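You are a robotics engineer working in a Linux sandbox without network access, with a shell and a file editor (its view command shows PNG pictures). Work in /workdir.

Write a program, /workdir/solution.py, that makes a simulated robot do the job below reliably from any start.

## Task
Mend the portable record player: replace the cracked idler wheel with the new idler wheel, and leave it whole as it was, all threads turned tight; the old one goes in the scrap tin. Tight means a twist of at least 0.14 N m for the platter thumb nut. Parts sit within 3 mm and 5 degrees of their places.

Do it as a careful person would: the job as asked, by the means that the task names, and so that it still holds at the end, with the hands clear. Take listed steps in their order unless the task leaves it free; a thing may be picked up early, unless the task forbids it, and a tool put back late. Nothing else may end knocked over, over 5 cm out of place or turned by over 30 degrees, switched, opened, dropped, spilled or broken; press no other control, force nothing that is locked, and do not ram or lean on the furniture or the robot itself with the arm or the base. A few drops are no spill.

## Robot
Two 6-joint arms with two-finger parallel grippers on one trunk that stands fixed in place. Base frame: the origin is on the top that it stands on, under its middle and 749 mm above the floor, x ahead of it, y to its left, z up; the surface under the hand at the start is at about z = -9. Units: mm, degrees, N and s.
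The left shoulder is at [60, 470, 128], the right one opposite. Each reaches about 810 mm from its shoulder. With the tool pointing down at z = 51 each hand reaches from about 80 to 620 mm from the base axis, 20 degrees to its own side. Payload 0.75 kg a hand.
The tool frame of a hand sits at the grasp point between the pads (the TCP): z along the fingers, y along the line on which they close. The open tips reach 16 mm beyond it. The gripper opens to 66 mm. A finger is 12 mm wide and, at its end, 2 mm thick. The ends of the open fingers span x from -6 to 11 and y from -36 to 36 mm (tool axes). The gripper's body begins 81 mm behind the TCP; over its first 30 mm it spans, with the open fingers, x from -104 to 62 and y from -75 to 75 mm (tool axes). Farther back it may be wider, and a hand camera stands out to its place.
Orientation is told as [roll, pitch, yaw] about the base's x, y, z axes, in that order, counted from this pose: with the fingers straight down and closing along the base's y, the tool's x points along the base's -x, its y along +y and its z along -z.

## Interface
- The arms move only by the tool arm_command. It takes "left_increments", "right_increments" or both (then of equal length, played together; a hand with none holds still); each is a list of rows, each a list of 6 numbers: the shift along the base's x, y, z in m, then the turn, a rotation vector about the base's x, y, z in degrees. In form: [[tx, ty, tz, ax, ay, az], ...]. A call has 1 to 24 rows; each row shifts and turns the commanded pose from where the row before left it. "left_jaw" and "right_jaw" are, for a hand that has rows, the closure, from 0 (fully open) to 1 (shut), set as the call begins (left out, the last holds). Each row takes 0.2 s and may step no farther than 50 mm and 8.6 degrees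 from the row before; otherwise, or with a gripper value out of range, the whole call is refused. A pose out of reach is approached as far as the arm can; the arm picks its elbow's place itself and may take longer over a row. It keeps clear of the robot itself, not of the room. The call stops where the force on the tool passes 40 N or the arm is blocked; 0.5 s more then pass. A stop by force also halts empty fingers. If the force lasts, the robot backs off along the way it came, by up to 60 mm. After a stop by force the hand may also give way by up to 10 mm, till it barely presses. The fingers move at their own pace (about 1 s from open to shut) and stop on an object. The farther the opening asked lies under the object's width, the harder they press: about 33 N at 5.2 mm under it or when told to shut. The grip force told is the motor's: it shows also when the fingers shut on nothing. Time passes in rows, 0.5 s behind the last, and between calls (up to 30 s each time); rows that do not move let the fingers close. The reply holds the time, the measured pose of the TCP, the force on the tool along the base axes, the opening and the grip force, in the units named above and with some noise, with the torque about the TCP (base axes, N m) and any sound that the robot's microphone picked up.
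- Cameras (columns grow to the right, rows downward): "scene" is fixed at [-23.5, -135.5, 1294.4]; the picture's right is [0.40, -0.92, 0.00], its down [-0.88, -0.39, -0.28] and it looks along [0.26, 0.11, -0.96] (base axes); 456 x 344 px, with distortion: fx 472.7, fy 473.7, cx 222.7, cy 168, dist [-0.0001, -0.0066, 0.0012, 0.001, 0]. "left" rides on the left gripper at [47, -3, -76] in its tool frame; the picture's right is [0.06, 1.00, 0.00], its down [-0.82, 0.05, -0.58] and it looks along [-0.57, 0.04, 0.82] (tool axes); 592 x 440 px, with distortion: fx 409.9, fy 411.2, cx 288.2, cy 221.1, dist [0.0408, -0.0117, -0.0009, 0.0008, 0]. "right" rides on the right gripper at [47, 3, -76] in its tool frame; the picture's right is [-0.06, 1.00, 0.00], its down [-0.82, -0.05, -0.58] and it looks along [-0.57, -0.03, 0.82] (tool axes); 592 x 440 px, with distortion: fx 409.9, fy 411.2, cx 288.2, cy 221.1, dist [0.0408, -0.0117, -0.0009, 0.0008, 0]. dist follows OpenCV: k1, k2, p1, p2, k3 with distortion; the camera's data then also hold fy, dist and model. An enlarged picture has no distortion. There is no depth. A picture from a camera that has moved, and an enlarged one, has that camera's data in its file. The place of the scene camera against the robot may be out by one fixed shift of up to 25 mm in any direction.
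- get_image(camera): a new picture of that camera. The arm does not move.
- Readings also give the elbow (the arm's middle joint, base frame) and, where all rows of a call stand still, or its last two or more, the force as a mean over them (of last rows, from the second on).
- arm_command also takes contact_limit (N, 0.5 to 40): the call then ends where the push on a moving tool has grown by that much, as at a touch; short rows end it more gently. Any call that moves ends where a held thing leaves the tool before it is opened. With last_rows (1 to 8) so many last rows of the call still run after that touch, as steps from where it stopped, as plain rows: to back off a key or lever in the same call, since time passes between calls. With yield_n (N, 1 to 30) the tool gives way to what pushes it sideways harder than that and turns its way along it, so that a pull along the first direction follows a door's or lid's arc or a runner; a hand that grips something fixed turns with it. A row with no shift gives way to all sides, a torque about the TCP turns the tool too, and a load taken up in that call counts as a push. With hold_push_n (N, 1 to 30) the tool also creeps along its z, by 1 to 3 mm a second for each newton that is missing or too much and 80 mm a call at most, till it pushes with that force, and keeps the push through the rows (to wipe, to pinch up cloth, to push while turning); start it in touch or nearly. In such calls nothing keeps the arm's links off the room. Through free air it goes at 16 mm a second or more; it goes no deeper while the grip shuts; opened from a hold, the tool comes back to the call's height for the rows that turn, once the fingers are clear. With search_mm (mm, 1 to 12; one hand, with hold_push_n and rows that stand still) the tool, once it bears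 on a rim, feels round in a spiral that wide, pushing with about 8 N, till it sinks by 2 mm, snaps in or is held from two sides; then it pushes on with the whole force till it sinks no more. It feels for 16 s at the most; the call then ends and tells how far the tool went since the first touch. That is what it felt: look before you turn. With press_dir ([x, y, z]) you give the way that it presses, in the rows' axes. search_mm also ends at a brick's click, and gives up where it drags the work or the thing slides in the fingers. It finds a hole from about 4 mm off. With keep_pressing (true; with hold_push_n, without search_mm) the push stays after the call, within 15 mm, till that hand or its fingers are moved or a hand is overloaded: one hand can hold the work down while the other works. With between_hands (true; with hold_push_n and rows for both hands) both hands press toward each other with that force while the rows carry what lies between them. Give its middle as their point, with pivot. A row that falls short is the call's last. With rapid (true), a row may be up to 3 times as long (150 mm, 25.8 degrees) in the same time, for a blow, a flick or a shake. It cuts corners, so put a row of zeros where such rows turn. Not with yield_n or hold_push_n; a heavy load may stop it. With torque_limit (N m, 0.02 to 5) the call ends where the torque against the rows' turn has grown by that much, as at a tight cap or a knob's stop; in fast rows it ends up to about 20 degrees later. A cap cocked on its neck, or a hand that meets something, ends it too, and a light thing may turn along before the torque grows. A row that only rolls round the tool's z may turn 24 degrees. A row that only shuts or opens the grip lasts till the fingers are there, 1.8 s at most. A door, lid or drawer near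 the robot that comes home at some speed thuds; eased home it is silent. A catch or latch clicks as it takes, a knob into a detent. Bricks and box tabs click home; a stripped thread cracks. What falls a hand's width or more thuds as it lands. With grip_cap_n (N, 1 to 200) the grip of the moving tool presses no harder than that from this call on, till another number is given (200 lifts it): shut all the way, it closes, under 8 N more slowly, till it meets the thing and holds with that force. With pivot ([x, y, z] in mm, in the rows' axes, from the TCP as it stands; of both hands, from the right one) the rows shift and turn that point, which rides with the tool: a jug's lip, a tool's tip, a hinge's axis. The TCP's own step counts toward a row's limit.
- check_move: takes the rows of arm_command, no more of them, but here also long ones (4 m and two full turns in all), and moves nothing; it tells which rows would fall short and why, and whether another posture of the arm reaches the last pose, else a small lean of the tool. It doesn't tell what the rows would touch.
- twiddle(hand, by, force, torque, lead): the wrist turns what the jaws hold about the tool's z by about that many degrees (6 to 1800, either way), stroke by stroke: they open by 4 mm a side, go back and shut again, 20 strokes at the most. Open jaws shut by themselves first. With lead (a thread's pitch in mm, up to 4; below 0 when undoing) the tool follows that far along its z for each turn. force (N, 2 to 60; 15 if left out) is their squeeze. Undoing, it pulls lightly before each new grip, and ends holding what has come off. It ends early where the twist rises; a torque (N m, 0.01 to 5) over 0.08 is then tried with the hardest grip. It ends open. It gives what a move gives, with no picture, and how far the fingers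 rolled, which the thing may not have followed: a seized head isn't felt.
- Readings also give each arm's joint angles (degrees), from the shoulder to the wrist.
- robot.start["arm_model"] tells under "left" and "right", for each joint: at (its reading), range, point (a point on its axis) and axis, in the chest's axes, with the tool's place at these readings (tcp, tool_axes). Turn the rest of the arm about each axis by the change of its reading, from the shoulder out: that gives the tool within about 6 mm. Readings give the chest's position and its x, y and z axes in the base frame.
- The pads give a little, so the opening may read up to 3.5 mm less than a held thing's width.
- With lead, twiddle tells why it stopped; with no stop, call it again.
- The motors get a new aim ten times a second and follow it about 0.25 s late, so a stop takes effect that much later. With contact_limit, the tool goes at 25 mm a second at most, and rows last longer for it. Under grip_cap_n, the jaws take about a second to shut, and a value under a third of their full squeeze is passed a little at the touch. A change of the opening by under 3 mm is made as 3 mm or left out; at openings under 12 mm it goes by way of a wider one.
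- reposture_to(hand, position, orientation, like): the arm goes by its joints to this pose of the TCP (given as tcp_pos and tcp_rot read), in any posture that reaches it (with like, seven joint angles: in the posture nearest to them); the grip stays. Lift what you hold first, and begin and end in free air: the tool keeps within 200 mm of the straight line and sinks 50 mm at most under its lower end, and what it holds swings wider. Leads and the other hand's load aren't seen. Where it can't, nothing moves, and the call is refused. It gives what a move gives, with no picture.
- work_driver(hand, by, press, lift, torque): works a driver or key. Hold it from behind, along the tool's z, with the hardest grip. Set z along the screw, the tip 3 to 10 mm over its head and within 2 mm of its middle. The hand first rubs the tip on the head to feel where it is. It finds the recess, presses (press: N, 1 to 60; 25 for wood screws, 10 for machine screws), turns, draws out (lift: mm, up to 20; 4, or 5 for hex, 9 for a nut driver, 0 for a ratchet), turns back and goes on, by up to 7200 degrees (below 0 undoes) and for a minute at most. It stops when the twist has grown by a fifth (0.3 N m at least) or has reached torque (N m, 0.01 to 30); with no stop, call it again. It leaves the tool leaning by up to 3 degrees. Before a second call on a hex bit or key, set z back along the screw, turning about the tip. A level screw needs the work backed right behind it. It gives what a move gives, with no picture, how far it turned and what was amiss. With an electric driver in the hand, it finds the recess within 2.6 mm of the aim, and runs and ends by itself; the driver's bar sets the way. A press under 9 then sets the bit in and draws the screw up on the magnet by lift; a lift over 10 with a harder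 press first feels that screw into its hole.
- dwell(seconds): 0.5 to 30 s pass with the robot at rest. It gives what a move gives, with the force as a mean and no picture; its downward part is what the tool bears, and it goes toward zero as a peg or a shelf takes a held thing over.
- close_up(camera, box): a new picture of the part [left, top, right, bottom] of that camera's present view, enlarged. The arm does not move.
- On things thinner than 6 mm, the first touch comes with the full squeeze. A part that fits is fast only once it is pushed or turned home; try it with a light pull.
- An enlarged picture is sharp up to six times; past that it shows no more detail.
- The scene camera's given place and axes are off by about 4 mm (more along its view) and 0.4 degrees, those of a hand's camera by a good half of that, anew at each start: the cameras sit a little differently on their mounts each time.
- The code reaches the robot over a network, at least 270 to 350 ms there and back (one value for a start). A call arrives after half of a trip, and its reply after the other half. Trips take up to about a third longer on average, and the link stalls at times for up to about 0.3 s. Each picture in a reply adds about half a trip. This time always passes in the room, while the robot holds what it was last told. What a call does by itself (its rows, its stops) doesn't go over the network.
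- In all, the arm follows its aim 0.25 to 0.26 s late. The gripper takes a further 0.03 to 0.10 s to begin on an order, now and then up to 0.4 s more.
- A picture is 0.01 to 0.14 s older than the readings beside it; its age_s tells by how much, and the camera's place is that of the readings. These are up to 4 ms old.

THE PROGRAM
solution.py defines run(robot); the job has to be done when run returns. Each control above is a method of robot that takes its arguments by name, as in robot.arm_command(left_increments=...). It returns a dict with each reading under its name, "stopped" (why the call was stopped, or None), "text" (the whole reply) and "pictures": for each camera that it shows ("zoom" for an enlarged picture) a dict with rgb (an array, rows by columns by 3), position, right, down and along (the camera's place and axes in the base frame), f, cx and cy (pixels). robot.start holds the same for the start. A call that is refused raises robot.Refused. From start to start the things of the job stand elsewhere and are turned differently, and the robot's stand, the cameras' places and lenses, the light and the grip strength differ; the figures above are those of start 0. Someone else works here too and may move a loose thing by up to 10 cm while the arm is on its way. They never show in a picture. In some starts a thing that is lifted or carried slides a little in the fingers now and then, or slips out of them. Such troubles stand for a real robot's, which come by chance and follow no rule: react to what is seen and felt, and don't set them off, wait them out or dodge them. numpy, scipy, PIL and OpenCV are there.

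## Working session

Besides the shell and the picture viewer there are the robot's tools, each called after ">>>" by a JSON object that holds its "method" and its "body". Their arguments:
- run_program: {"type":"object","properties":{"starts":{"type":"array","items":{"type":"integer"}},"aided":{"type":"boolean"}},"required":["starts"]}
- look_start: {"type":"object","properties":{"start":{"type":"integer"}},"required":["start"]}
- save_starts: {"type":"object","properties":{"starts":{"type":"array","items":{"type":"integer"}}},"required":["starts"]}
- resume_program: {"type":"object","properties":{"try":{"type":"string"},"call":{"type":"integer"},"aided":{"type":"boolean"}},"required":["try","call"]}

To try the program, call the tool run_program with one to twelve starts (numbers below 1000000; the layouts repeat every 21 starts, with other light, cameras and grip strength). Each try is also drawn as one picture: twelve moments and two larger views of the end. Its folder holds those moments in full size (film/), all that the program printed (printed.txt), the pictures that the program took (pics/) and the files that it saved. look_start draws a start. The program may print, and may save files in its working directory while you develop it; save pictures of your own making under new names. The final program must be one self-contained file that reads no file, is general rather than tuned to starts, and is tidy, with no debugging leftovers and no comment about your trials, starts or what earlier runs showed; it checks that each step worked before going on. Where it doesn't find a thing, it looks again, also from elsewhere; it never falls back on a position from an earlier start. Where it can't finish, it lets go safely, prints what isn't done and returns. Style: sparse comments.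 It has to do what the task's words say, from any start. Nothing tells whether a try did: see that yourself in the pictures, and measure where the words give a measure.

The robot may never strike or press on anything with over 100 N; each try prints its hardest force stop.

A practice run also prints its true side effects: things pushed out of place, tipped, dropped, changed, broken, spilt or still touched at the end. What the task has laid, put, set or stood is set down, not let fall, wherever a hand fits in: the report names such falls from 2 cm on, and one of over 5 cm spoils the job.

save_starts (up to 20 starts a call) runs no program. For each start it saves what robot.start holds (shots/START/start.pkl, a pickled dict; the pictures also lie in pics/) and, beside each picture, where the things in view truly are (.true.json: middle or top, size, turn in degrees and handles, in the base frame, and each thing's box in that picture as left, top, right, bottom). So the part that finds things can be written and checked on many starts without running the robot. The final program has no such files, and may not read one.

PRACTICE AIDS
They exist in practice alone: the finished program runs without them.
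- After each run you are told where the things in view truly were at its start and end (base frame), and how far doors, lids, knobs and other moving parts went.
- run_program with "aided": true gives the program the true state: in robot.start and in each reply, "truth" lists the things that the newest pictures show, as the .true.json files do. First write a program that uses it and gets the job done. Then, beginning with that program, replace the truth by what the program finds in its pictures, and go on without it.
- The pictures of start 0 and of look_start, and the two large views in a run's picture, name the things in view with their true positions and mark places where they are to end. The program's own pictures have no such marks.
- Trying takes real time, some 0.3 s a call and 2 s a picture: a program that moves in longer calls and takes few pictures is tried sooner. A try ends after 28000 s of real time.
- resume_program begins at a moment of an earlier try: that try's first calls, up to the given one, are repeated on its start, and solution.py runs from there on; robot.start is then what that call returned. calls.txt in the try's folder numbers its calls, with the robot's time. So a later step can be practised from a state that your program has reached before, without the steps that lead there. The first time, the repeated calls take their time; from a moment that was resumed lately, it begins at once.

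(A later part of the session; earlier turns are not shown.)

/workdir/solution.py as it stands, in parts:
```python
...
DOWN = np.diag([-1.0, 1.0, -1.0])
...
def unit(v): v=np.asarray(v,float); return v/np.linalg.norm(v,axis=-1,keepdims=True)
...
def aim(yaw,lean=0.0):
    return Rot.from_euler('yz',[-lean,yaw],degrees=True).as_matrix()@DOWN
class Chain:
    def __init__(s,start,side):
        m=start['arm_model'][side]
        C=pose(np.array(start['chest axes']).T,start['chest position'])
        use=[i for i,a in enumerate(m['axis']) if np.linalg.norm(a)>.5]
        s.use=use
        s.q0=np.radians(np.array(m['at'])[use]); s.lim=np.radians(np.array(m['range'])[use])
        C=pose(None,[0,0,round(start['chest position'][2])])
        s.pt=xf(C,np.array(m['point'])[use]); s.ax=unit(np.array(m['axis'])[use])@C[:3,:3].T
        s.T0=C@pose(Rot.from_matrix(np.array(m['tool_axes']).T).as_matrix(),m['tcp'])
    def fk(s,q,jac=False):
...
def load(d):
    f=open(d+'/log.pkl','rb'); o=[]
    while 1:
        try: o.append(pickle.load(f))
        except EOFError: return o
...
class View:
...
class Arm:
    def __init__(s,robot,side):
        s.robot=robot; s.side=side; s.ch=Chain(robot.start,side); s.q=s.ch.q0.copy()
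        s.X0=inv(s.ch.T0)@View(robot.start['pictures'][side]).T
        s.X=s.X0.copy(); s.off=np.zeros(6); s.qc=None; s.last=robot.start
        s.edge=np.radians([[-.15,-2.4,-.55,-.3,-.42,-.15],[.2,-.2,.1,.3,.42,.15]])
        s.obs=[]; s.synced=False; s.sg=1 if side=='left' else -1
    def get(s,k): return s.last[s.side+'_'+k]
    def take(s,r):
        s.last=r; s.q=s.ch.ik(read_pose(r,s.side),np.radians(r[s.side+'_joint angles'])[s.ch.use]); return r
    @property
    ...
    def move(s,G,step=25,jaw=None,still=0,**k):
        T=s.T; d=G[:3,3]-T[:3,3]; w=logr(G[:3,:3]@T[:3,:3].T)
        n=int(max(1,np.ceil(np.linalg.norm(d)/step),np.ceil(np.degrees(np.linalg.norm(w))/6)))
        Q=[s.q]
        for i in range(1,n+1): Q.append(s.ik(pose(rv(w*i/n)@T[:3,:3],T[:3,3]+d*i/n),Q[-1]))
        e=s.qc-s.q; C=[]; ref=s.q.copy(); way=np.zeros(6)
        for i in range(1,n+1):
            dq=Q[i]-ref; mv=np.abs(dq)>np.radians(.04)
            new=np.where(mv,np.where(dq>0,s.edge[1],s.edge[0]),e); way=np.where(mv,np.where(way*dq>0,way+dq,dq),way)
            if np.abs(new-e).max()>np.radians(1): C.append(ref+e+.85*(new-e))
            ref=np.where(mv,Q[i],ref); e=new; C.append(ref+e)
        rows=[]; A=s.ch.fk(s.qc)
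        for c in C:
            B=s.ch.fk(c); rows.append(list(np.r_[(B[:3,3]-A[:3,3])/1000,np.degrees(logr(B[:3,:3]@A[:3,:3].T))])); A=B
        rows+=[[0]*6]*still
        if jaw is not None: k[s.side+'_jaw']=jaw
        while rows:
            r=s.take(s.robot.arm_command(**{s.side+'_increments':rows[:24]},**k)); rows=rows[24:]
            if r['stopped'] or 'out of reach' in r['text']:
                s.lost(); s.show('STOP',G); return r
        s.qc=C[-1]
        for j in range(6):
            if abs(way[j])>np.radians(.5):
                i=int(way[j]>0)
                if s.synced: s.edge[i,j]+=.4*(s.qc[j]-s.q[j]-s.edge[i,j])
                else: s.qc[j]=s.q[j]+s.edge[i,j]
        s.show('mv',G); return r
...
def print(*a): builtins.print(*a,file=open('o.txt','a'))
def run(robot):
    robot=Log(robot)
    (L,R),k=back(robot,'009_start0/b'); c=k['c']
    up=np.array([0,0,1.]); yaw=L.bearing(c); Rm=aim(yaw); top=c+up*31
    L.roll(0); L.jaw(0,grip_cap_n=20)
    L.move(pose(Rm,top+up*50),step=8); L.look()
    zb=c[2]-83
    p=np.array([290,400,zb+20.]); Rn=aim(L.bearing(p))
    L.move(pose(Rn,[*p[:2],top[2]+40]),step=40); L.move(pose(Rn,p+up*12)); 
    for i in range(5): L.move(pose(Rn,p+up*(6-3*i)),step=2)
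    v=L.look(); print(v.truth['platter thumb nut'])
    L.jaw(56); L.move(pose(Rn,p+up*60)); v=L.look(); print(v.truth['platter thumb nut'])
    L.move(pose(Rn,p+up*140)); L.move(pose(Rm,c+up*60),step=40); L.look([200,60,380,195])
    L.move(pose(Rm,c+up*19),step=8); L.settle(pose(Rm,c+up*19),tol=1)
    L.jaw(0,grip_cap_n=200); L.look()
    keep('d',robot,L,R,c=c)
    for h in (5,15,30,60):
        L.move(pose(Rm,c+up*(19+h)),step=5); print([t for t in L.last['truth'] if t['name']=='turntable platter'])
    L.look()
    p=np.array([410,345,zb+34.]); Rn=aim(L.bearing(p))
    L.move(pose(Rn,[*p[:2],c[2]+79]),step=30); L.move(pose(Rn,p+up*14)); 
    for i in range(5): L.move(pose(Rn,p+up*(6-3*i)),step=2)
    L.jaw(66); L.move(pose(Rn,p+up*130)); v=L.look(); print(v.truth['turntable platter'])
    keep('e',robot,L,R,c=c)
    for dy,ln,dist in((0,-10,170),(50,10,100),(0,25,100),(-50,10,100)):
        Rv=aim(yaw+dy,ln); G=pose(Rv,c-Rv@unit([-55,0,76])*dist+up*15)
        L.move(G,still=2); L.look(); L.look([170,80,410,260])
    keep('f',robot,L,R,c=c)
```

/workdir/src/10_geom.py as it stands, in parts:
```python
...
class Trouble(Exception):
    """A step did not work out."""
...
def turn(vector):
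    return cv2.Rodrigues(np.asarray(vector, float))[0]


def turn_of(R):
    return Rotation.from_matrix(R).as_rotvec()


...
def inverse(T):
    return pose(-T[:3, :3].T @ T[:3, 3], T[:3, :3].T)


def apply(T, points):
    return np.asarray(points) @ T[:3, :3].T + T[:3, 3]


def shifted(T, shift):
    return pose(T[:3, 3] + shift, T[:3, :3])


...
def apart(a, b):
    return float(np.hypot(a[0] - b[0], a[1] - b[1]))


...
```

```bash
cd /workdir && cat > src/30_arm.py <<'EOF'

# ---------------------------------------------------------------- arms

JOINTS = [0, 1, 3, 4, 5, 6]


class Arm:
    """One arm. Its joints are soft, so each is commanded ahead by its friction band."""

    def __init__(self, robot, side):
        self.robot, self.side, self.reply = robot, side, robot.start
        model = robot.start["arm_model"][side]
        chest = np.round(robot.start["chest position"])
        self.zero = np.radians(model["at"])[JOINTS]
        self.limits = np.radians(model["range"])[JOINTS]
        self.points = np.array(model["point"])[JOINTS] + chest
        self.axes = unit(np.array(model["axis"])[JOINTS])
        self.tool = pose(model["tcp"] + chest,
                         Rotation.from_matrix(np.transpose(model["tool_axes"])).as_matrix())
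        self.shoulder = self.points[1]
        self.wrist = apply(inverse(self.tool), self.points[4])
        self.given_mount = inverse(self.tool) @ View(robot.start["pictures"][side]).T
        self.mount, self.offset, self.gain = self.given_mount, np.zeros(6), 1.0
        self.q, self.command = self.zero, None
        self.load = 0.0

    def reading(self, name):
        return self.reply[f"{self.side}_{name}"]

    @property
    def pose(self):
        return self.forward(self.q + self.offset)[0]

    @property
    def tcp(self):
        return self.pose[:3, 3]

    def bearing(self, point):
        return np.degrees(np.arctan2(*(point[:2] - self.shoulder[:2])[::-1]))

    def forward(self, q):
        T, axes, points = np.eye(4), [], []
        for axis, point, angle in zip(self.axes, self.points, q - self.zero):
            axes.append(T[:3, :3] @ axis)
            points.append(apply(T, point))
            R = turn(axis * angle)
            T = T @ pose(point - R @ point, R)
        T = T @ self.tool
        return T, np.hstack([np.cross(axes, T[:3, 3] - np.array(points)), np.array(axes) * 300]).T

    def solve(self, goal, q):
        for _ in range(40):
            T, J = self.forward(q)
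            error = np.r_[goal[:3, 3] - T[:3, 3], turn_of(goal[:3, :3] @ T[:3, :3].T) * 300]
            if np.abs(error).max() < 0.002:
                return q
            step = np.linalg.solve(J.T @ J + 4 * np.eye(6), J.T @ error)
            q = q + step * min(1.0, 0.4 / np.abs(step).max())
        raise Trouble(f"the {self.side} hand cannot reach there")

    def joints_for(self, goal, near=None):
        """Joint readings that put the tool at the goal."""
        if near is None:
            bearing = np.radians(self.bearing(apply(goal, self.wrist)))
            roll = (np.arctan2(-goal[0, 1], goal[1, 1]) - bearing + np.pi) % (2 * np.pi) - np.pi
            near = np.array([bearing * self.axes[0, 2], 0.4, 1.1, 0, 1.5, roll * self.axes[5, 2]])
        return self.solve(goal, near + self.offset) - self.offset

    def band(self, q):
        """How far a command must lie below or above each joint before it moves."""
        reach = apart(self.forward(q)[0][:3, 3], self.shoulder)
        sag = 0.65 + reach * 0.0037 * (1 + self.load)
        return np.radians([[-0.17, -sag, -0.6, -0.2, -0.3, -0.25], [0.17, -0.25, 0.1, 0.2, 0.3, 0.25]])

    def note(self, reply):
        self.reply = reply
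        R = Rotation.from_euler("xyz", self.reading("tcp_rot"), degrees=True).as_matrix() @ DOWN
        self.q = self.solve(pose(self.reading("tcp_pos"), R), np.radians(self.reading("joint angles"))[JOINTS])

    def anchor(self):
        """Makes the commanded pose known again, as it is not at first or after a stop."""
        self.command = self.q + self.band(self.q).mean(0)
        T = self.forward(self.command)[0]
        angles = Rotation.from_matrix(T[:3, :3] @ DOWN).as_euler("xyz", degrees=True)
        try:
            self.note(self.robot.reposture_to(
                hand=self.side, position=T[:3, 3].tolist(), orientation=angles.tolist(),
                like=np.insert(np.degrees(self.command), 2, 0).tolist()))
        except self.robot.Refused:
            self.command = self.q

    def send(self, commands, **options):
        """Plays joint commands as rows, and tells why they were cut short, if they were."""
        poses = [self.forward(q)[0] for q in [self.command] + list(commands)]
        rows = [np.r_[(B[:3, 3] - A[:3, 3]) / 1000, np.degrees(turn_of(B[:3, :3] @ A[:3, :3].T))].tolist()
                for A, B in zip(poses, poses[1:])]
        for first in range(0, len(rows), 24):
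            options[f"{self.side}_increments"] = rows[first:first + 24]
            self.note(self.robot.arm_command(**options))
            why = self.reply["stopped"] or ("out of reach" if "out of reach" in self.reply["text"] else None)
            if why:
                self.anchor()
                return why
        self.command = commands[-1]
        return None

    def jaws(self, width, force=200):
        self.send([self.command] * 5, **{f"{self.side}_jaw": 1 - width / OPEN, "grip_cap_n": force})
        return self.reading("opening")

    def move(self, goal, step=30.0, **options):
        """Goes to the goal along a straight line."""
        start, end = self.pose, self.joints_for(goal)
        count = int(max(np.linalg.norm(goal[:3, 3] - start[:3, 3]) / step,
                        np.abs(end - self.q)[3:].sum() / 0.2,
                        np.linalg.norm(turn_of(goal[:3, :3] @ start[:3, :3].T)) / 0.1)) + 1
        commands, last, lead, q = [], self.q, self.command - self.q, self.q
        for part in np.arange(1, count + 1) / count:
            R = self.forward(self.q + self.offset + part * (end - self.q))[0][:3, :3]
            q = self.joints_for(pose(start[:3, 3] + part * (goal[:3, 3] - start[:3, 3]), R), q)
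            low, high = self.band(q)
            moving = np.abs(q - last) > np.radians(0.04)
            wanted = np.where(moving, np.where(q > last, high, low), lead)
            if np.abs(wanted - lead).max() > np.radians(1):
                commands.append(last + lead + 0.85 * (wanted - lead))
            last, lead = np.where(moving, q, last), wanted
            commands.append(last + lead)
        return self.send(commands, **options)

    def look(self, box=None):
        if box is None:
            picture = self.robot.get_image(camera=self.side)["pictures"][self.side]
        else:
            picture = self.robot.close_up(camera=self.side, box=box)["pictures"]["zoom"]
        view = View(picture, self.gain)
        self.q = self.solve(view.T @ inverse(self.given_mount), self.q)
        view.T = self.pose @ self.mount
        return view

EOF
cat > dev/tools.py <<'EOF'

# ---- dev tools
import pickle, builtins, time, traceback
np.set_printoptions(precision=2,suppress=True,linewidth=220)
def dbg(*a): builtins.print(*a,file=open('o.txt','a'))
class Log:
    def __init__(s,robot): s.n=0; s.r=robot; s.start=robot.start; s.Refused=robot.Refused; s.truth={t['name']:t for t in robot.start.get('truth',[])}
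    def __getattr__(s,n):
        def f(**k):
            r=getattr(s.r,n)(**k); s.n+=1
            s.truth.update({t['name']:t for t in r.get('truth',[])})
            if r.get('stopped') or 'sound' in r or 'heard' in r['text'] or n in('twiddle',): dbg('  !!',s.n,n,r['stopped'],'|',' / '.join(l for l in r['text'].split('\n') if not l.startswith(('left_','right_','chest','t:')))[:400])
            return r
        return f
def show(s,tag,G=None):
    e='' if G is None else 'err %s %s'%((s.tcp-G[:3,3]).round(1),np.degrees(turn_of(s.pose[:3,:3]@G[:3,:3].T)).round(1))
    dbg(s.robot.n,s.side[0],tag,s.reply['t'],s.tcp.round(1),e,'qe',np.degrees(s.command-s.q),s.reading('ft_force'),s.reading('ft_torque')[2],s.reading('opening'),s.reading('grip_force'))
def _wrap():
    mv,sd,lk=Arm.move,Arm.send,Arm.look
    def move(s,G,*a,**k):
        s._G=G
        try: return mv(s,G,*a,**k)
        finally: s._G=None
    def send(s,c,**k):
        r=sd(s,c,**k); show(s,'%d'%len(c),getattr(s,'_G',None)); return r
    def look(s,*a,**k):
        v=lk(s,*a,**k); v.tool=s.pose; v.side=s.side; v.n=s.robot.n; v.opening=s.reading('opening'); v.truth=dict(s.robot.truth)
        d=dict(v.__dict__); d['rgb']=np.clip(d['rgb']/s.gain+.5,0,255).astype(np.uint8); d['gain']=s.gain; d.pop('layers'); d['free']=d['free'].astype(np.uint8); d['q']=s.q
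        pickle.dump(d,open('views.pkl','ab')); dbg(s.robot.n,'look',s.side); return v
    Arm.move,Arm.send,Arm.look=move,send,look
_wrap()
def keep(name,robot,obj):
    class P(pickle.Pickler):
        def persistent_id(s,o):
            if o is robot: return 'robot'
            if isinstance(o,type) and globals().get(o.__name__) is o and o.__module__==Arm.__module__: return o.__name__
    P(open(name+'.pkl','wb')).dump(_flat(obj)); dbg('KEEP',name,robot.n)
def _flat(o): return o
EOF
cat > dev/x1.py <<'EOF'
def old(robot,path):
    st,sv,k=pickle.load(open('/workdir/runs/'+path+'.pkl','rb')); robot.start=st; A=[]
    for x in sv:
        a=Arm(robot,x['side']); a.offset=x['off']; a.mount=x['X']; a.command=x['qc']; a.note(x['last']); A.append(a)
    return A,k
def run(robot):
    robot=Log(robot)
    (L,R),k=old(robot,'010_start0/f'); c=k['c']
    dbg(Arm.__module__)
    L.anchor(); show(L,'anch')
    L.move(pose(c+UP*80,aim(L.bearing(c))))
    q0=L.q; c0=L.command
    def st(d):
        L.send([L.command+np.radians(d)]); dbg('      >>',np.degrees(L.command-c0),np.degrees(L.q-q0))
    for i in range(5): st(np.zeros(6))
    for s,n in((1,12),(-1,22)):
        for i in range(n): st(s*np.array([.04,0,0,.06,.06,0]))
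    for s,n in((1,8),(-1,22)):
        for i in range(n): st(s*np.array([0,.15,.07,0,0,0]))
EOF
cat > dev/mk.sh <<'EOF'
cd /workdir; cat src/[0-8]*.py dev/tools.py dev/$1.py > solution.py; python3 -m py_compile solution.py; rm -rf __pycache__
EOF
sh dev/mk.sh x1
```

```text
(no output)
```

>>> {"method": "resume_program", "body": {"try": "010_start0", "call": 119, "aided": true}}

```text
start 0: the program ran to its end; ended at 302 s after 71 calls; force stops 0; side effects: none; picture: runs/011_start0/film.png
truly, at the start (base frame, mm): portable record player middle [334.0, 89.0, 54.0], turned -100.0 degrees; new idler wheel middle [281.0, -180.0, 12.0], turned -95.0 degrees; turntable platter middle [348.0, 122.0, 83.0], turned -100.0 degrees; platter thumb nut middle [348.0, 122.0, 106.0], turned -100.0 degrees; phono scrap top [369.0, -198.0, 4.0], turned -89.0 degrees; record player project board middle [356.0, 56.0, 2.0], turned -94.0 degrees; scrap tin middle [369.0, -198.0, 11.0], turned -89.0 degrees; record player leaflet middle [625.0, 39.0, 124.0], turned -94.0 degrees
truly, at the end (base frame, mm): portable record player middle [334.0, 89.0, 54.0], turned -100.0 degrees; new idler wheel middle [281.0, -180.0, 12.0], turned -95.0 degrees; turntable platter middle [424.0, 341.0, 15.0], turned -67.0 degrees; platter thumb nut middle [303.0, 397.0, 7.0], turned 169.0 degrees; cracked idler wheel middle [309.0, 161.0, 72.0], turned -100.0 degrees; phono scrap top [369.0, -198.0, 4.0], turned -89.0 degrees; record player project board middle [356.0, 56.0, 2.0], turned -94.0 degrees; scrap tin middle [369.0, -198.0, 11.0], turned -89.0 degrees; record player leaflet middle [625.0, 39.0, 124.0], turned -94.0 degrees
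```

```bash
cd /workdir && d=$(ls -d runs/* | tail -1); head -4 $d/o.txt; grep '>>' $d/o.txt
```

```text
<run_path>
1 l anch 228.7 [351.1 194.9 167.7]  qe [-0.05 -1.29 -0.06  0.04 -0.26  0.02] [6.2, -5.6, 2.8] -0.03 66.0 0.1
2 l 10 231.6 [336.  126.3 161.5] err [-1.   1.2 -1.2] [ 0.2 -0.1 -0.1] qe [ 0.06 -0.05 -1.14  0.02  0.53  0.25] [-9.0, 11.3, -4.5] -0.03 66.0 0.0
3 l 1 232.6 [335.8 126.  161.5]  qe [ 0.01 -0.06 -1.13  0.03  0.52  0.19] [-9.2, 10.6, -3.4] 0.0 66.0 0.0
      >> [0. 0. 0. 0. 0. 0.] [ 0.05  0.01 -0.01 -0.    0.    0.06]
      >> [0. 0. 0. 0. 0. 0.] [ 0.05  0.01 -0.01 -0.    0.    0.06]
      >> [0. 0. 0. 0. 0. 0.] [ 0.05  0.01 -0.01 -0.    0.    0.06]
      >> [0. 0. 0. 0. 0. 0.] [ 0.05  0.01 -0.01 -0.    0.    0.06]
      >> [0. 0. 0. 0. 0. 0.] [ 0.05  0.01 -0.01 -0.    0.    0.06]
      >> [0.04 0.   0.   0.06 0.06 0.  ] [ 0.06  0.38 -0.54  0.02  0.56  0.06]
      >> [0.08 0.   0.   0.12 0.12 0.  ] [ 0.05  0.39 -0.56  0.02  0.56  0.05]
      >> [0.12 0.   0.   0.18 0.18 0.  ] [ 0.05  0.39 -0.56  0.02  0.56  0.05]
      >> [0.16 0.   0.   0.24 0.24 0.  ] [ 0.17  0.37 -0.54  0.02  0.57  0.17]
      >> [0.2 0.  0.  0.3 0.3 0. ] [ 0.17  0.37 -0.54  0.02  0.57  0.17]
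      >> [0.24 0.   0.   0.36 0.36 0.  ] [ 0.29  0.39 -0.54  0.01  0.54  0.3 ]
      >> [0.28 0.   0.   0.42 0.42 0.  ] [ 0.29  0.39 -0.54  0.01  0.54  0.3 ]
      >> [0.32 0.   0.   0.48 0.48 0.  ] [ 0.33  0.52 -0.76  0.45  1.11  0.27]
      >> [0.36 0.   0.   0.54 0.54 0.  ] [ 0.33  0.52 -0.77  0.45  1.13  0.27]
      >> [0.4 0.  0.  0.6 0.6 0. ] [ 0.33  0.52 -0.77  0.45  1.13  0.27]
      >> [0.44 0.   0.   0.66 0.66 0.  ] [ 0.4   0.45 -0.6   0.45  1.02  0.24]
      >> [0.48 0.   0.   0.72 0.72 0.  ] [ 0.4   0.45 -0.6   0.45  1.02  0.24]
      >> [0.44 0.   0.   0.66 0.66 0.  ] [ 0.4   0.45 -0.6   0.45  1.02  0.24]
      >> [0.4 0.  0.  0.6 0.6 0. ] [ 0.4   0.45 -0.6   0.45  1.02  0.24]
      >> [0.36 0.   0.   0.54 0.54 0.  ] [ 0.39  0.48 -0.64  0.45  1.13  0.24]
      >> [0.32 0.   0.   0.48 0.48 0.  ] [ 0.39  0.48 -0.64  0.45  1.13  0.24]
      >> [0.28 0.   0.   0.42 0.42 0.  ] [ 0.39  0.48 -0.63  0.45  1.12  0.24]
      >> [0.24 0.   0.   0.36 0.36 0.  ] [ 0.39  0.49 -0.66  0.35  1.15  0.25]
      >> [0.2 0.  0.  0.3 0.3 0. ] [ 0.44  0.49 -0.67  0.25  1.16  0.31]
      >> [0.16 0.   0.   0.24 0.24 0.  ] [ 0.43  0.48 -0.63  0.25  1.13  0.3 ]
      >> [0.12 0.   0.   0.18 0.18 0.  ] [ 0.34  0.45 -0.7   0.32  0.73  0.19]
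      >> [0.08 0.   0.   0.12 0.12 0.  ] [ 0.34  0.45 -0.7   0.32  0.73  0.19]
      >> [0.04 0.   0.   0.06 0.06 0.  ] [ 0.19  0.48 -0.74  0.32  0.64  0.05]
      >> [ 0.  0.  0. -0.  0.  0.] [ 0.18  0.48 -0.74  0.32  0.64  0.03]
      >> [-0.04  0.    0.   -0.06 -0.06  0.  ] [ 0.06  0.52 -0.8   0.21  0.57  0.13]
      >> [-0.08  0.    0.   -0.12 -0.12  0.  ] [ 0.1   0.53 -0.81  0.11  0.58  0.19]
      >> [-0.12  0.    0.   -0.18 -0.18  0.  ] [-0.03  0.53 -0.83  0.11  0.6   0.16]
      >> [-0.16  0.    0.   -0.24 -0.24  0.  ] [-0.09  0.42 -0.65  0.1   0.32  0.1 ]
      >> [-0.2  0.   0.  -0.3 -0.3  0. ] [-0.09  0.42 -0.65  0.1   0.32  0.1 ]
      >> [-0.24  0.    0.   -0.36 -0.36  0.  ] [-0.17  0.49 -0.75 -0.01  0.26  0.14]
      >> [-0.28  0.    0.   -0.42 -0.42  0.  ] [-0.17  0.49 -0.75 -0.01  0.26  0.14]
      >> [-0.32  0.    0.   -0.48 -0.48  0.  ] [-0.31  0.47 -0.72  0.    0.25 -0.01]
      >> [-0.36  0.    0.   -0.54 -0.54  0.  ] [-0.3   0.5  -0.76 -0.1   0.27  0.02]
      >> [-0.4  0.   0.  -0.6 -0.6  0. ] [-0.41  0.45 -0.66 -0.1   0.21  0.01]
      >> [-0.4   0.15  0.07 -0.6  -0.6   0.  ] [-0.38  0.49 -0.73 -0.12  0.05  0.04]
      >> [-0.4   0.3   0.14 -0.6  -0.6   0.  ] [-0.41  0.51 -0.71 -0.32 -0.08 -0.06]
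      >> [-0.4   0.45  0.21 -0.6  -0.6   0.  ] [-0.39  0.49 -0.4  -0.32 -0.38 -0.04]
      >> [-0.4   0.6   0.28 -0.6  -0.6   0.  ] [-0.44  0.74 -0.31 -0.28 -0.2  -0.09]
      >> [-0.4   0.75  0.35 -0.6  -0.6   0.  ] [-0.44  0.84 -0.39 -0.28 -0.14 -0.09]
      >> [-0.4   0.9   0.42 -0.6  -0.6   0.  ] [-0.41  1.16 -0.38 -0.57 -0.24 -0.01]
      >> [-0.4   1.05  0.49 -0.6  -0.6   0.  ] [-0.42  1.14 -0.15 -0.56 -0.26 -0.02]
      >> [-0.4   1.2   0.56 -0.6  -0.6   0.  ] [-0.42  1.17 -0.19 -0.56 -0.24 -0.02]
      >> [-0.4   1.05  0.49 -0.6  -0.6   0.  ] [-0.42  1.17 -0.19 -0.56 -0.24 -0.02]
      >> [-0.4   0.9   0.42 -0.6  -0.6   0.  ] [-0.42  1.14 -0.15 -0.55 -0.15 -0.02]
      >> [-0.4   0.75  0.35 -0.6  -0.6   0.  ] [-0.41  1.23 -0.27 -0.44  0.07 -0.03]
      >> [-0.4   0.6   0.28 -0.6  -0.6   0.  ] [-0.41  1.24 -0.29 -0.44  0.08 -0.03]
      >> [-0.4   0.45  0.21 -0.6  -0.6   0.  ] [-0.41  1.23 -0.27 -0.44 -0.03 -0.03]
      >> [-0.4   0.3   0.14 -0.6  -0.6   0.  ] [-0.41  1.21 -0.31 -0.45 -0.07 -0.03]
      >> [-0.4   0.15  0.07 -0.6  -0.6   0.  ] [-0.42  1.16 -0.38 -0.46 -0.04 -0.04]
      >> [-0.4  0.   0.  -0.6 -0.6  0. ] [-0.41  1.2  -0.45 -0.46 -0.02 -0.03]
      >> [-0.4  -0.15 -0.07 -0.6  -0.6   0.  ] [-0.42  1.21 -0.57 -0.46 -0.02 -0.04]
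      >> [-0.4  -0.3  -0.14 -0.6  -0.6   0.  ] [-0.42  1.21 -0.58 -0.46 -0.   -0.04]
      >> [-0.4  -0.45 -0.21 -0.6  -0.6   0.  ] [-0.45  1.17 -0.51 -0.37 -0.13 -0.08]
      >> [-0.4  -0.6  -0.28 -0.6  -0.6   0.  ] [-0.41  1.21 -0.88 -0.38 -0.01 -0.05]
      >> [-0.4  -0.75 -0.35 -0.6  -0.6   0.  ] [-0.36  1.2  -0.87 -0.59 -0.09  0.04]
      >> [-0.4  -0.9  -0.42 -0.6  -0.6   0.  ] [-0.38  1.19 -0.87 -0.59 -0.09  0.03]
      >> [-0.4  -1.05 -0.49 -0.6  -0.6   0.  ] [-0.42  1.15 -0.91 -0.59 -0.1  -0.02]
      >> [-0.4  -1.2  -0.56 -0.6  -0.6   0.  ] [-0.42  1.1  -0.87 -0.6  -0.19 -0.02]
      >> [-0.4  -1.35 -0.63 -0.6  -0.6   0.  ] [-0.4   1.09 -1.2  -0.61  0.05  0.01]
      >> [-0.4 -1.5 -0.7 -0.6 -0.6  0. ] [-0.39  0.88 -1.24 -0.62  0.1   0.01]
      >> [-0.4  -1.65 -0.77 -0.6  -0.6   0.  ] [-0.43  0.8  -1.29 -0.63  0.03 -0.02]
      >> [-0.4  -1.8  -0.84 -0.6  -0.6   0.  ] [-0.37  0.15 -1.38 -0.7  -0.23  0.05]
      >> [-0.4  -1.95 -0.91 -0.6  -0.6   0.  ] [-0.4   0.19 -1.43 -0.58 -0.02 -0.01]
      >> [-0.4  -2.1  -0.98 -0.6  -0.6   0.  ] [-0.36  0.1  -1.42 -0.49  0.04  0.12]
```

```bash
cd /workdir && cat >> dev/tools.py <<'EOF'
def old(robot,path):
    st,sv,k=pickle.load(open('/workdir/runs/'+path+'.pkl','rb')); robot.start=st; A=[]
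    for x in sv:
        a=Arm(robot,x['side']); a.offset=x['off']; a.mount=x['X']; a.command=x['qc']; a.note(x['last']); A.append(a)
    return A,k
EOF
cat > dev/x2.py <<'EOF'
def run(robot):
    robot=Log(robot)
    (L,R),k=old(robot,'010_start0/f'); c=k['c']
    rng=np.random.default_rng(0)
    def nudge(s,goal,f,gain=1.0,flush=False):
        e=s.joints_for(goal,s.q)-s.q; lo,hi=s.band(s.q); lead=s.command-s.q; m=(lo+hi)/2; h=(hi-lo)/2*f; h[1]=(hi-lo)[1]*.45; t=np.radians(.05)
        lead=np.where(e>t,np.maximum(lead,m+h),np.where(e<-t,np.minimum(lead,m-h),lead))
        s._G=goal; c=s.q+e+lead
        s.send([c-e*.1,c] if flush else [c]); s._G=None
    def wrist(s,goal,gain):
        J=s.forward(s.q+s.offset)[1]; e=goal[:3,3]-s.tcp; d=np.zeros(6); d[3:5]=np.linalg.lstsq(J[:2,3:5],e[:2],rcond=None)[0]*gain
        lo,hi=s.band(s.q)*.6; lead=s.command-s.q; t=np.radians(.08)
        lead=np.where(d>t,np.maximum(lead,hi),np.where(d<-t,np.minimum(lead,lo),lead))
        s._G=goal; s.send([s.q+d+lead]); s._G=None
    def plain(s,goal,gain):
        e=goal[:3,3]-s.tcp; e[:2]*=gain
        s._G=goal; s.send([s.solve(shifted(s.forward(s.command)[0],e),s.command)]); s._G=None
    for i in range(6):
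        p=c+UP*60+np.r_[rng.uniform(-70,70,2),0]; Rm=aim(L.bearing(p))
        for mode in 'ABCD':
            L.move(pose(p+UP*40+np.r_[rng.uniform(-15,15,2),0],Rm)); L.move(pose(p+UP*16,Rm),step=10); E=[(L.tcp-p)[:2]]
            for h in (13,10,8,6,4,2,0):
                G=pose(p+UP*h,Rm)
                if mode=='A': L.move(G)
                if mode=='B': nudge(L,G,.5)
                if mode=='C': plain(L,G,.7)
                if mode=='D':
                    if h==0: plain(L,pose(p+UP*10,Rm),0)
                    elif apart(L.tcp,p)>.5: wrist(L,G,.8)
                E.append((L.tcp-p)[:2])
            dbg('>>',mode,np.hypot(*np.array(E).T).round(1))
EOF
sh dev/mk.sh x2
```

```text
(no output)
```

>>> {"method": "resume_program", "body": {"try": "010_start0", "call": 119, "aided": true}}

```text
start 0: the program ran to its end; ended at 462 s after 199 calls; force stops 0; side effects: none; picture: runs/012_start0/film.png
truly, at the start (base frame, mm): portable record player middle [334.0, 89.0, 54.0], turned -100.0 degrees; new idler wheel middle [281.0, -180.0, 12.0], turned -95.0 degrees; turntable platter middle [348.0, 122.0, 83.0], turned -100.0 degrees; platter thumb nut middle [348.0, 122.0, 106.0], turned -100.0 degrees; phono scrap top [369.0, -198.0, 4.0], turned -89.0 degrees; record player project board middle [356.0, 56.0, 2.0], turned -94.0 degrees; scrap tin middle [369.0, -198.0, 11.0], turned -89.0 degrees; record player leaflet middle [625.0, 39.0, 124.0], turned -94.0 degrees
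truly, at the end (base frame, mm): portable record player middle [334.0, 89.0, 54.0], turned -100.0 degrees; new idler wheel middle [281.0, -180.0, 12.0], turned -95.0 degrees; turntable platter middle [424.0, 341.0, 15.0], turned -67.0 degrees; cracked idler wheel middle [309.0, 161.0, 72.0], turned -100.0 degrees; phono scrap top [369.0, -198.0, 4.0], turned -89.0 degrees; record player project board middle [356.0, 56.0, 2.0], turned -94.0 degrees; record player leaflet middle [625.0, 39.0, 124.0], turned -94.0 degrees; scrap tin middle [369.0, -198.0, 11.0], turned -89.0 degrees
```

```bash
cd /workdir; d=$(ls -d runs/* | tail -1); grep '>>' $d/o.txt | sort -s -k2,2
```

```text
>> A [1.3 0.6 2.  0.8 0.7 1.2 1.1 1. ]
>> A [4.9 2.4 2.7 2.1 1.3 1.9 2.8 2.2]
>> A [1.9 2.4 2.1 1.8 1.  1.4 2.3 2.7]
>> A [1.1 1.7 1.9 1.8 1.9 2.3 2.1 2.1]
>> A [1.4 1.5 0.9 0.9 1.6 0.9 1.3 1.1]
>> A [2.  1.8 1.5 1.5 1.5 1.9 1.6 1.5]
>> B [1.5 0.3 0.8 0.4 0.3 1.8 0.7 0.6]
>> B [2.8 1.3 0.2 0.3 0.3 0.5 1.1 0.8]
>> B [2.7 0.3 1.  0.3 0.8 0.6 0.8 1. ]
>> B [2.5 0.1 1.5 0.1 0.6 1.4 0.3 0.8]
>> B [0.7 1.6 0.5 1.7 0.2 2.8 0.4 0.2]
>> B [2.4 0.9 0.9 0.8 0.1 0.5 0.4 0.9]
>> C [1.3 0.7 0.9 0.8 0.7 0.7 0.9 0.4]
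>> C [2.7 0.9 0.5 0.7 0.8 0.8 0.5 0.5]
>> C [1.6 1.1 0.9 0.8 1.  0.6 0.2 0.6]
>> C [1.7 1.1 1.7 0.8 0.8 0.7 0.4 0.4]
>> C [2.4 0.8 0.5 0.6 0.9 0.7 0.5 0.2]
>> C [2.8 1.2 0.4 0.5 0.5 0.5 0.6 1.2]
>> D [1.6 1.2 0.3 0.3 0.3 0.3 0.3 0.4]
>> D [2.6 4.  3.3 0.6 0.9 1.4 0.9 1.5]
>> D [2.  1.2 0.2 0.2 0.2 0.2 0.2 1.4]
>> D [1.6 0.3 0.3 0.3 0.3 0.3 0.3 0.8]
>> D [0.7 0.8 0.2 0.2 0.2 0.2 0.2 0.7]
>> D [2.2 2.6 1.  1.4 0.9 1.1 0.7 0.3]
```

```bash
cd /workdir && d=$(ls -d runs/* | tail -1); sed -n 35,110p $d/o.txt | cut -c1-170
```

```text
32 l 1 266.5 [356.3  92.5 154.4] err [ 0.1 -0.4  1.6] [0.5 0.1 0. ] qe [ 0.06 -0.76  0.6  -0.11 -0.34  0.09] [2.3, -2.3, 5.0] -0.01 66.0 0.0
>> D [1.6 1.2 0.3 0.3 0.3 0.3 0.3 0.4]
33 l 4 268.1 [393.  42. 179.] err [ 1.   0.4 -3.8] [ 0.6  0.4 -0. ] qe [ 0.26 -1.26  0.55  0.25 -0.54 -0.1 ] [-12.0, 16.4, -7.4] 0.07 66.0 0.0
34 l 4 269.8 [381.4  50.6 159.5] err [ 0.1 -4.9  0.7] [-0.3 -0.2 -0.1] qe [-0.16 -3.53  1.81  0.16 -0.8   0.04] [14.0, -19.6, 4.5] -0.02 66.0 0.0
35 l 2 271.0 [382.4  53.4 153.2] err [ 1.1 -2.2 -2.6] [0.  0.1 0.1] qe [-0.2  -3.4   0.93  0.13 -0.46 -0.37] [15.0, -19.8, 5.1] 0.01 66.0 0.0
36 l 1 272.1 [383.7  54.4 151.5] err [ 2.4 -1.1 -1.3] [0.  0.1 0.2] qe [-0.01 -3.41  1.21 -0.27 -0.72 -0.27] [15.3, -19.7, 4.4] 0.03 66.0 0.2
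37 l 2 273.3 [382.8  54.2 148.9] err [ 1.6 -1.4 -1.9] [-0.1 -0.2 -0. ] qe [ 0.2  -2.99  0.37 -0.16 -0.01 -0.2 ] [14.9, -19.4, 3.7] 0.0 66.0 0.0
38 l 1 274.4 [381.9  54.4 148.5] err [ 0.7 -1.1 -0.2] [ 0. -0. -0.] qe [ 0.14 -3.01  0.71  0.23 -0.54  0.24] [1.1, 0.1, -3.9] 0.0 66.0 0.0
39 l 1 275.4 [382.1  53.8 148.1] err [ 0.9 -1.7  1.3] [-0.1 -0.1 -0. ] qe [ 0.11 -3.1   1.17  0.24 -0.81  0.22] [13.0, -15.2, 4.5] -0.01 66.0 0.1
40 l 2 276.6 [383.6  53.9 144.8] err [ 2.3 -1.6 -0. ] [-0.2 -0.2  0.3] qe [-0.1  -3.11  0.93  0.26 -0.35  0.05] [11.3, -14.9, 3.2] -0.04 66.0 0.0
41 l 1 277.6 [383.1  54.3 143. ] err [ 1.8 -1.2  0.2] [-0.1 -0.2  0.1] qe [ 0.23 -3.03  0.83  0.25 -0.44 -0.25] [12.9, -16.4, 3.8] 0.07 66.0 0.0
>> A [4.9 2.4 2.7 2.1 1.3 1.9 2.8 2.2]
42 l 3 279.0 [388.   45.5 178.9] err [-0.1 -0.3 -3.9] [0.2 0.3 0.1] qe [ 0.18 -0.52 -0.87  0.1   0.45  0.12] [-13.9, 18.1, -8.2] -0.02 66.0 0.0
43 l 4 280.7 [383.5  53.7 156.7] err [ 2.2 -1.8 -2.1] [ 0.1 -0.1  0. ] qe [-0.15 -3.44  1.1  -0.04 -0.51 -0.23] [13.4, -20.0, 4.2] 0.04 66.0 0.0
44 l 1 281.7 [382.   56.6 155.9] err [0.8 1.1 0.1] [-0.1 -0.1  0.1] qe [-0.02 -3.21  0.74  0.14 -0.26 -0.19] [14.0, -19.3, 4.2] 0.04 66.0 0.0
45 l 1 282.7 [381.4  55.4 149.4] err [ 0.2 -0.1 -3.4] [0.3 0.2 0.1] qe [ 0.08 -0.79  0.83  0.15 -0.33 -0.28] [2.0, -2.5, 5.8] -0.02 66.0 0.1
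46 l 1 283.9 [381.3  55.2 146.6] err [ 0.  -0.3 -4.2] [ 0.4  0.3 -0.2] qe [ 0.07 -3.06  0.96  0.14 -0.43 -0.07] [13.0, -17.6, 5.2] 0.01 66.0 0.1
47 l 1 284.9 [381.1  55.3 145.9] err [-0.2 -0.2 -2.9] [0.3 0.2 0.2] qe [ 0.03 -3.45  1.09  0.16 -0.57 -0.09] [14.9, -18.2, 4.4] -0.02 66.0 0.0
48 l 1 285.9 [381.   55.1 146.9] err [-0.3 -0.4  0.1] [0.2 0.2 0.2] qe [ 0.01 -3.79  1.72  0.08 -1.14 -0.32] [12.8, -15.9, 3.5] 0.0 66.0 0.0
49 l 1 286.9 [380.4  56.1 145.2] err [-0.9  0.6  0.4] [-0.3 -0.3 -0.1] qe [-0.04 -3.12  0.62 -0.05 -0.31 -0.23] [13.5, -18.9, 3.6] 0.04 66.0 0.0
50 l 1 287.9 [381.6  54.8 141.5] err [ 0.3 -0.7 -1.3] [0.1 0.  0.1] qe [-0.12 -0.67 -0.15  0.13  0.08  0.03] [-12.7, 15.6, -5.6] -0.02 66.0 0.1
>> B [2.8 1.3 0.2 0.3 0.3 0.5 1.1 0.8]
51 l 2 289.2 [392.7  56.2 179.2] err [ 0.5 -0.6 -3.6] [0.4 0.4 0.3] qe [-0.14 -1.11  0.25  0.04 -0.3  -0.53] [-13.3, 15.8, -8.0] 0.05 66.0 0.1
52 l 4 290.8 [382.8  53.3 156.8] err [ 1.5 -2.2 -1.9] [ 0.  -0.   0.2] qe [ 0.14 -3.4   1.07 -0.15 -0.5   0.02] [14.5, -18.7, 5.5] -0.06 66.0 0.0
53 l 1 291.9 [381.5  54.7 156.3] err [ 0.2 -0.9  0.6] [ 0.  -0.   0.2] qe [ 0.1  -3.42  1.19 -0.15 -0.6  -0.02] [16.4, -18.8, 5.1] -0.04 66.0 0.1
54 l 1 292.9 [380.8  55.4 152.1] err [-0.5 -0.1 -0.6] [ 0.  -0.   0.2] qe [ 0.05 -3.32  0.89 -0.15 -0.4  -0.06] [14.9, -20.0, 4.0] -0.06 66.0 0.1
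55 l 1 293.9 [380.6  55.7 150.4] err [-0.6  0.2 -0.3] [ 0.  -0.   0.2] qe [ 0.03 -3.2   0.62 -0.14 -0.24 -0.08] [14.8, -17.6, 5.0] 0.01 66.0 0.0
56 l 1 295.0 [380.5  55.9 150.3] err [-0.7  0.4  1.6] [ 0.  -0.   0.2] qe [-0.   -3.08  0.7  -0.14 -0.45 -0.11] [10.8, -14.8, 1.6] -0.03 66.0 0.1
57 l 1 296.0 [381.4  54.8 148.7] err [ 0.2 -0.7  1.9] [-0.3 -0.2  0.2] qe [ 0.01 -3.1   1.11 -0.22 -0.53 -0.1 ] [12.9, -16.1, 4.0] 0.03 66.0 0.1
58 l 1 297.0 [381.1  55.  142.7] err [-0.2 -0.5 -2.1] [-0.  -0.1  0.2] qe [-0.07 -3.36  1.15 -0.13 -0.52 -0.18] [13.7, -18.3, 3.1] -0.01 66.0 0.0
59 l 1 298.0 [381.   55.1 142.6] err [-0.3 -0.4 -0.1] [ 0.  -0.   0.2] qe [-0.1  -3.47  1.32 -0.13 -0.68 -0.21] [13.8, -18.2, 4.4] 0.04 66.0 0.0
>> C [2.7 0.9 0.5 0.7 0.8 0.8 0.5 0.5]
60 l 3 299.5 [376.1  51.6 179.5] err [ 0.8 -1.7 -3.3] [0.4 0.1 0.3] qe [ 0.08 -1.17  0.38  0.36 -0.16 -0.09] [-13.8, 16.7, -7.4] -0.04 66.0 0.0
61 l 4 301.1 [383.2  53.7 156.4] err [ 1.9 -1.8 -2.4] [0.2 0.2 0.2] qe [-0.1  -3.68  1.49  0.12 -0.93 -0.39] [15.1, -19.7, 4.8] 0.04 66.0 0.0
62 l 1 302.1 [379.4  59.  156.6] err [-1.8  3.5  0.8] [ 1.1  1.2 -0.2] qe [ 0.01 -3.08  0.45  0.01 -0.09  0.1 ] [5.5, -6.5, -2.1] 0.01 66.0 0.0
63 l 1 303.1 [379.2  58.1 156.6] err [-2.   2.6  3.8] [ 0.9  1.1 -0.2] qe [-0.03 -3.05  0.39  0.19 -0.85  0.05] [-1.8, 2.0, -4.4] -0.03 66.0 0.1
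64 l 1 304.2 [381.7  55.  158.2] err [ 0.4 -0.5  7.4] [-0.1  0.4 -0.1] qe [-0.02 -3.    0.63  0.16 -0.68 -0.02] [3.3, -3.0, -1.8] 0.0 66.0 0.0
65 l 1 305.2 [380.6  56.1 156.6] err [-0.6  0.6  7.8] [ 0.3  0.8 -0.1] qe [-0.02 -3.04  0.38  0.13  0.11 -0.03] [6.5, -8.8, -1.2] 0.0 66.0 0.1
66 l 1 306.2 [380.2  56.4 156.9] err [-1.1  0.9 10.1] [ 0.3  0.8 -0.2] qe [-0.04 -2.99  0.35  0.09 -0.5   0.05] [-0.2, 0.5, -5.0] 0.0 66.0 0.0
67 l 1 307.2 [381.6  54.6 157.2] err [ 0.3 -0.9 12.4] [-0.2  0.5 -0.1] qe [-0.02 -3.05  0.51 -0.05 -0.32 -0.02] [13.4, -17.7, 4.3] 0.02 66.0 0.0
68 l 1 308.3 [381.8  54.2 152.1] err [ 0.5 -1.4 -0.7] [-0.2  0.4 -0.1] qe [-0.03 -3.16  0.58 -0.05 -0.18 -0.02] [15.6, -19.1, 5.1] 0.01 66.0 0.0
>> D [2.6 4.  3.3 0.6 0.9 1.4 0.9 1.5]
69 l 4 309.9 [278.4  74.6 181.8] err [ 2.2 -2.3 -1. ] [ 0.1 -0.2  0.3] qe [ 0.18 -3.03  0.92  0.   -0.47 -0.08] [8.7, -14.5, 3.6] -0.02 66.0 0.1
70 l 3 311.4 [272.4  71.2 163.7] err [ 1.3 -1.4  4.9] [-0.5 -0.5  0.3] qe [ 0.15 -2.82  0.69  0.4  -0.42 -0.07] [7.3, -14.8, 3.0] -0.1 66.0 0.1
71 l 2 312.6 [271.1  70.1 155. ] err [ 0.  -2.4 -0.7] [-0.2 -0.2 -0. ] qe [ 0.   -0.49  0.32  0.26  0.02 -0.39] [1.7, -1.0, 4.6] 0.03 66.0 0.0
72 l 2 313.8 [272.5  71.  152.3] err [ 1.5 -1.5 -0.4] [-0.2 -0.2  0.1] qe [-0.12 -2.57  0.33  0.25 -0.02 -0.26] [6.4, -13.9, 2.9] 0.03 66.0 0.0
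73 l 1 314.9 [271.4  70.8 150.3] err [ 0.4 -1.8 -0.5] [-0.3 -0.2 -0. ] qe [ 0.08 -2.45  0.14  0.26  0.15 -0.3 ] [7.5, -14.0, 2.5] -0.01 66.0 0.0
74 l 1 316.0 [271.3  71.6 149.2] err [ 0.3 -1.   0.4] [-0.2 -0.1 -0. ] qe [-0.22 -2.47  0.25  0.24  0.4  -0.25] [6.2, -11.5, 0.5] 0.03 66.0 0.1
75 l 1 317.0 [271.8  71.4 149.2] err [ 0.8 -1.2  2.4] [-0.2 -0.2  0.1] qe [-0.18 -2.48  0.56  0.25 -0.45 -0.32] [6.0, -11.8, 1.5] -0.03 66.0 0.0
76 l 2 318.3 [272.7  71.1 144.6] err [ 1.7 -1.5 -0.2] [-0.1  0.   0. ] qe [-0.03 -0.6   0.6   0.12 -0.34 -0.14] [1.7, -1.3, 4.7] 0.03 66.0 0.1
77 l 2 319.5 [272.8  70.5 143.5] err [ 1.7 -2.1  0.7] [-0.2 -0.3  0. ] qe [ 0.18 -2.66  0.68 -0.05 -0.29  0.19] [8.0, -12.8, 2.7] -0.04 66.0 0.0
>> A [1.9 2.4 2.1 1.8 1.  1.4 2.3 2.7]
78 l 4 321.1 [275.3  68.4 180.7] err [ 0.8 -0.7 -2.1] [0.1 0.  0.2] qe [-0.13 -0.55 -0.54  0.23  0.44 -0.45] [-6.5, 12.4, -5.3] 0.01 66.0 0.1
79 l 4 322.8 [272.5  70.3 158.7] err [ 1.5 -2.2 -0. ] [ 0.2  0.1 -0.2] qe [ 0.2  -3.05  1.14  0.2  -0.85 -0.18] [7.4, -14.5, 2.0] -0.02 66.0 0.0
80 l 1 323.8 [270.9  72.8 155.1] err [-0.1  0.3 -0.6] [-0.2 -0.2 -0.2] qe [ 0.19 -2.8   0.63  0.24 -0.3   0.35] [7.7, -14.9, 2.4] -0.02 66.0 0.0
81 l 1 324.9 [270.1  72.1 150. ] err [-0.9 -0.5 -2.8] [0.1 0.1 0.4] qe [ 0.09 -0.56  0.4   0.18 -0.04 -0.1 ] [-0.4, 0.8, 4.2] -0.02 66.0 0.0
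82 l 1 325.9 [271.3  72.5 148.4] err [ 0.3 -0.1 -2.4] [ 0.3  0.  -0. ] qe [-0.11 -2.58  0.42  0.01 -0.16 -0.13] [6.6, -13.5, 2.0] 0.02 66.0 0.1
83 l 1 327.0 [271.8  72.7 148.2] err [ 0.7  0.1 -0.6] [ 0.3  0.1 -0. ] qe [-0.02 -2.85  0.72  0.1  -0.48  0.01] [7.1, -13.0, 1.8] 0.02 66.0 0.0
84 l 1 328.0 [271.6  72.7 147.2] err [0.5 0.1 0.4] [-0.1 -0.1 -0.1] qe [ 0.14 -2.8   0.72  0.13 -0.43  0.23] [7.3, -14.2, 2.3] -0.02 66.0 0.2
85 l 1 329.1 [271.2  73.3 142.6] err [ 0.2  0.7 -2.2] [0.1 0.1 0.4] qe [ 0.24 -0.45  0.43  0.06 -0.23 -0.1 ] [1.8, -1.8, 4.8] -0.02 66.0 0.0
86 l 1 330.1 [270.9  73.5 141.6] err [-0.1  0.9 -1.2] [0.2 0.2 0.2] qe [ 0.33 -0.51  0.29 -0.19 -0.32 -0.26] [1.0, -0.4, 4.3] -0.01 66.0 0.2
>> B [2.7 0.3 1.  0.3 0.8 0.6 0.8 1. ]
87 l 3 331.5 [287.6  87.4 181.6] err [ 1.6  0.4 -1.2] [ 0.3 -0.   0.3] qe [-0.04 -2.62 -0.43 -0.02  0.17 -0.47] [0.2, -0.3, -5.6] 0.03 66.0 0.1
88 l 5 333.3 [271.6  71.1 158.3] err [ 0.6 -1.4 -0.5] [-0.1  0.1  0.3] qe [ 0.22 -0.56  0.48  0.04 -0.35  0.05] [1.2, -1.9, 5.3] -0.01 66.0 0.1
89 l 1 334.3 [270.9  71.4 155. ] err [-0.1 -1.1 -0.8] [-0.   0.2  0.3] qe [ 0.15 -0.75  0.61  0.04 -0.39 -0.02] [2.4, -2.6, 4.7] -0.03 66.0 0.0
90 l 1 335.4 [270.5  71.8 151.9] err [-0.5 -0.7 -0.8] [0.1 0.2 0.3] qe [ 0.08 -0.87  0.63  0.04 -0.39 -0.09] [2.8, -2.4, 4.5] -0.07 66.0 0.0
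91 l 1 336.4 [270.3  72.2 150.5] err [-0.7 -0.4 -0.2] [0.1 0.2 0.2] qe [ 0.   -0.86  0.56  0.04 -0.33 -0.17] [2.1, -4.5, 4.1] 0.02 66.0 0.1
92 l 1 337.4 [270.1  72.4 148.5] err [-0.9 -0.2 -0.2] [0.1 0.2 0.2] qe [-0.08 -0.81  0.45  0.05 -0.26 -0.25] [1.4, -3.3, 4.7] 0.06 66.0 0.0
93 l 1 338.4 [271.   72.  148.2] err [-0.1 -0.6  1.4] [-0.1  0.1  0.2] qe [-0.09 -0.75  0.63  0.06 -0.3  -0.27] [0.6, -2.4, 5.5] 0.03 66.0 0.0
94 l 1 339.5 [270.9  72.5 145.1] err [-0.2 -0.1  0.3] [-0.1  0.1  0.2] qe [-0.11 -0.71  0.63  0.07 -0.34 -0.28] [0.8, -2.0, 4.7] 0.06 66.0 0.0
95 l 1 340.5 [271.   72.  143.5] err [-0.1 -0.6  0.7] [-0.2  0.1  0.2] qe [-0.14 -0.72  0.77  0.07 -0.38 -0.32] [0.2, -0.9, 5.2] 0.05 66.0 0.1
>> C [1.6 1.1 0.9 0.8 1.  0.6 0.2 0.6]
96 l 3 342.0 [277.5  76.2 181.7] err [ 0.9 -0.8 -1.1] [ 0.  -0.  -0.2] qe [-0.15 -2.63 -0.4  -0.13  0.36 -0.06] [0.8, -1.7, -5.5] 0.03 66.0 0.0
97 l 4 343.7 [271.9  70.8 159.1] err [ 0.9 -1.7  0.3] [-0.2 -0.1  0.3] qe [ 0.19 -0.49  0.52  0.14 -0.27  0.  ] [1.4, -1.7, 4.8] -0.05 66.0 0.1
98 l 1 344.7 [270.1  71.8 158.2] err [-1.  -0.7  2.4] [0.4 0.3 0.3] qe [ 0.05 -0.65  0.58  0.09  0.02 -0.14] [3.0, -0.6, 3.4] -0.01 66.0 0.0
99 l 1 345.7 [271.3  72.5 158. ] err [ 0.2 -0.   5.2] [0.5 0.  0.2] qe [ 0.1  -0.65  0.56 -0.1   0.07 -0.04] [0.0, 1.0, 2.4] -0.06 66.0 0.1
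```

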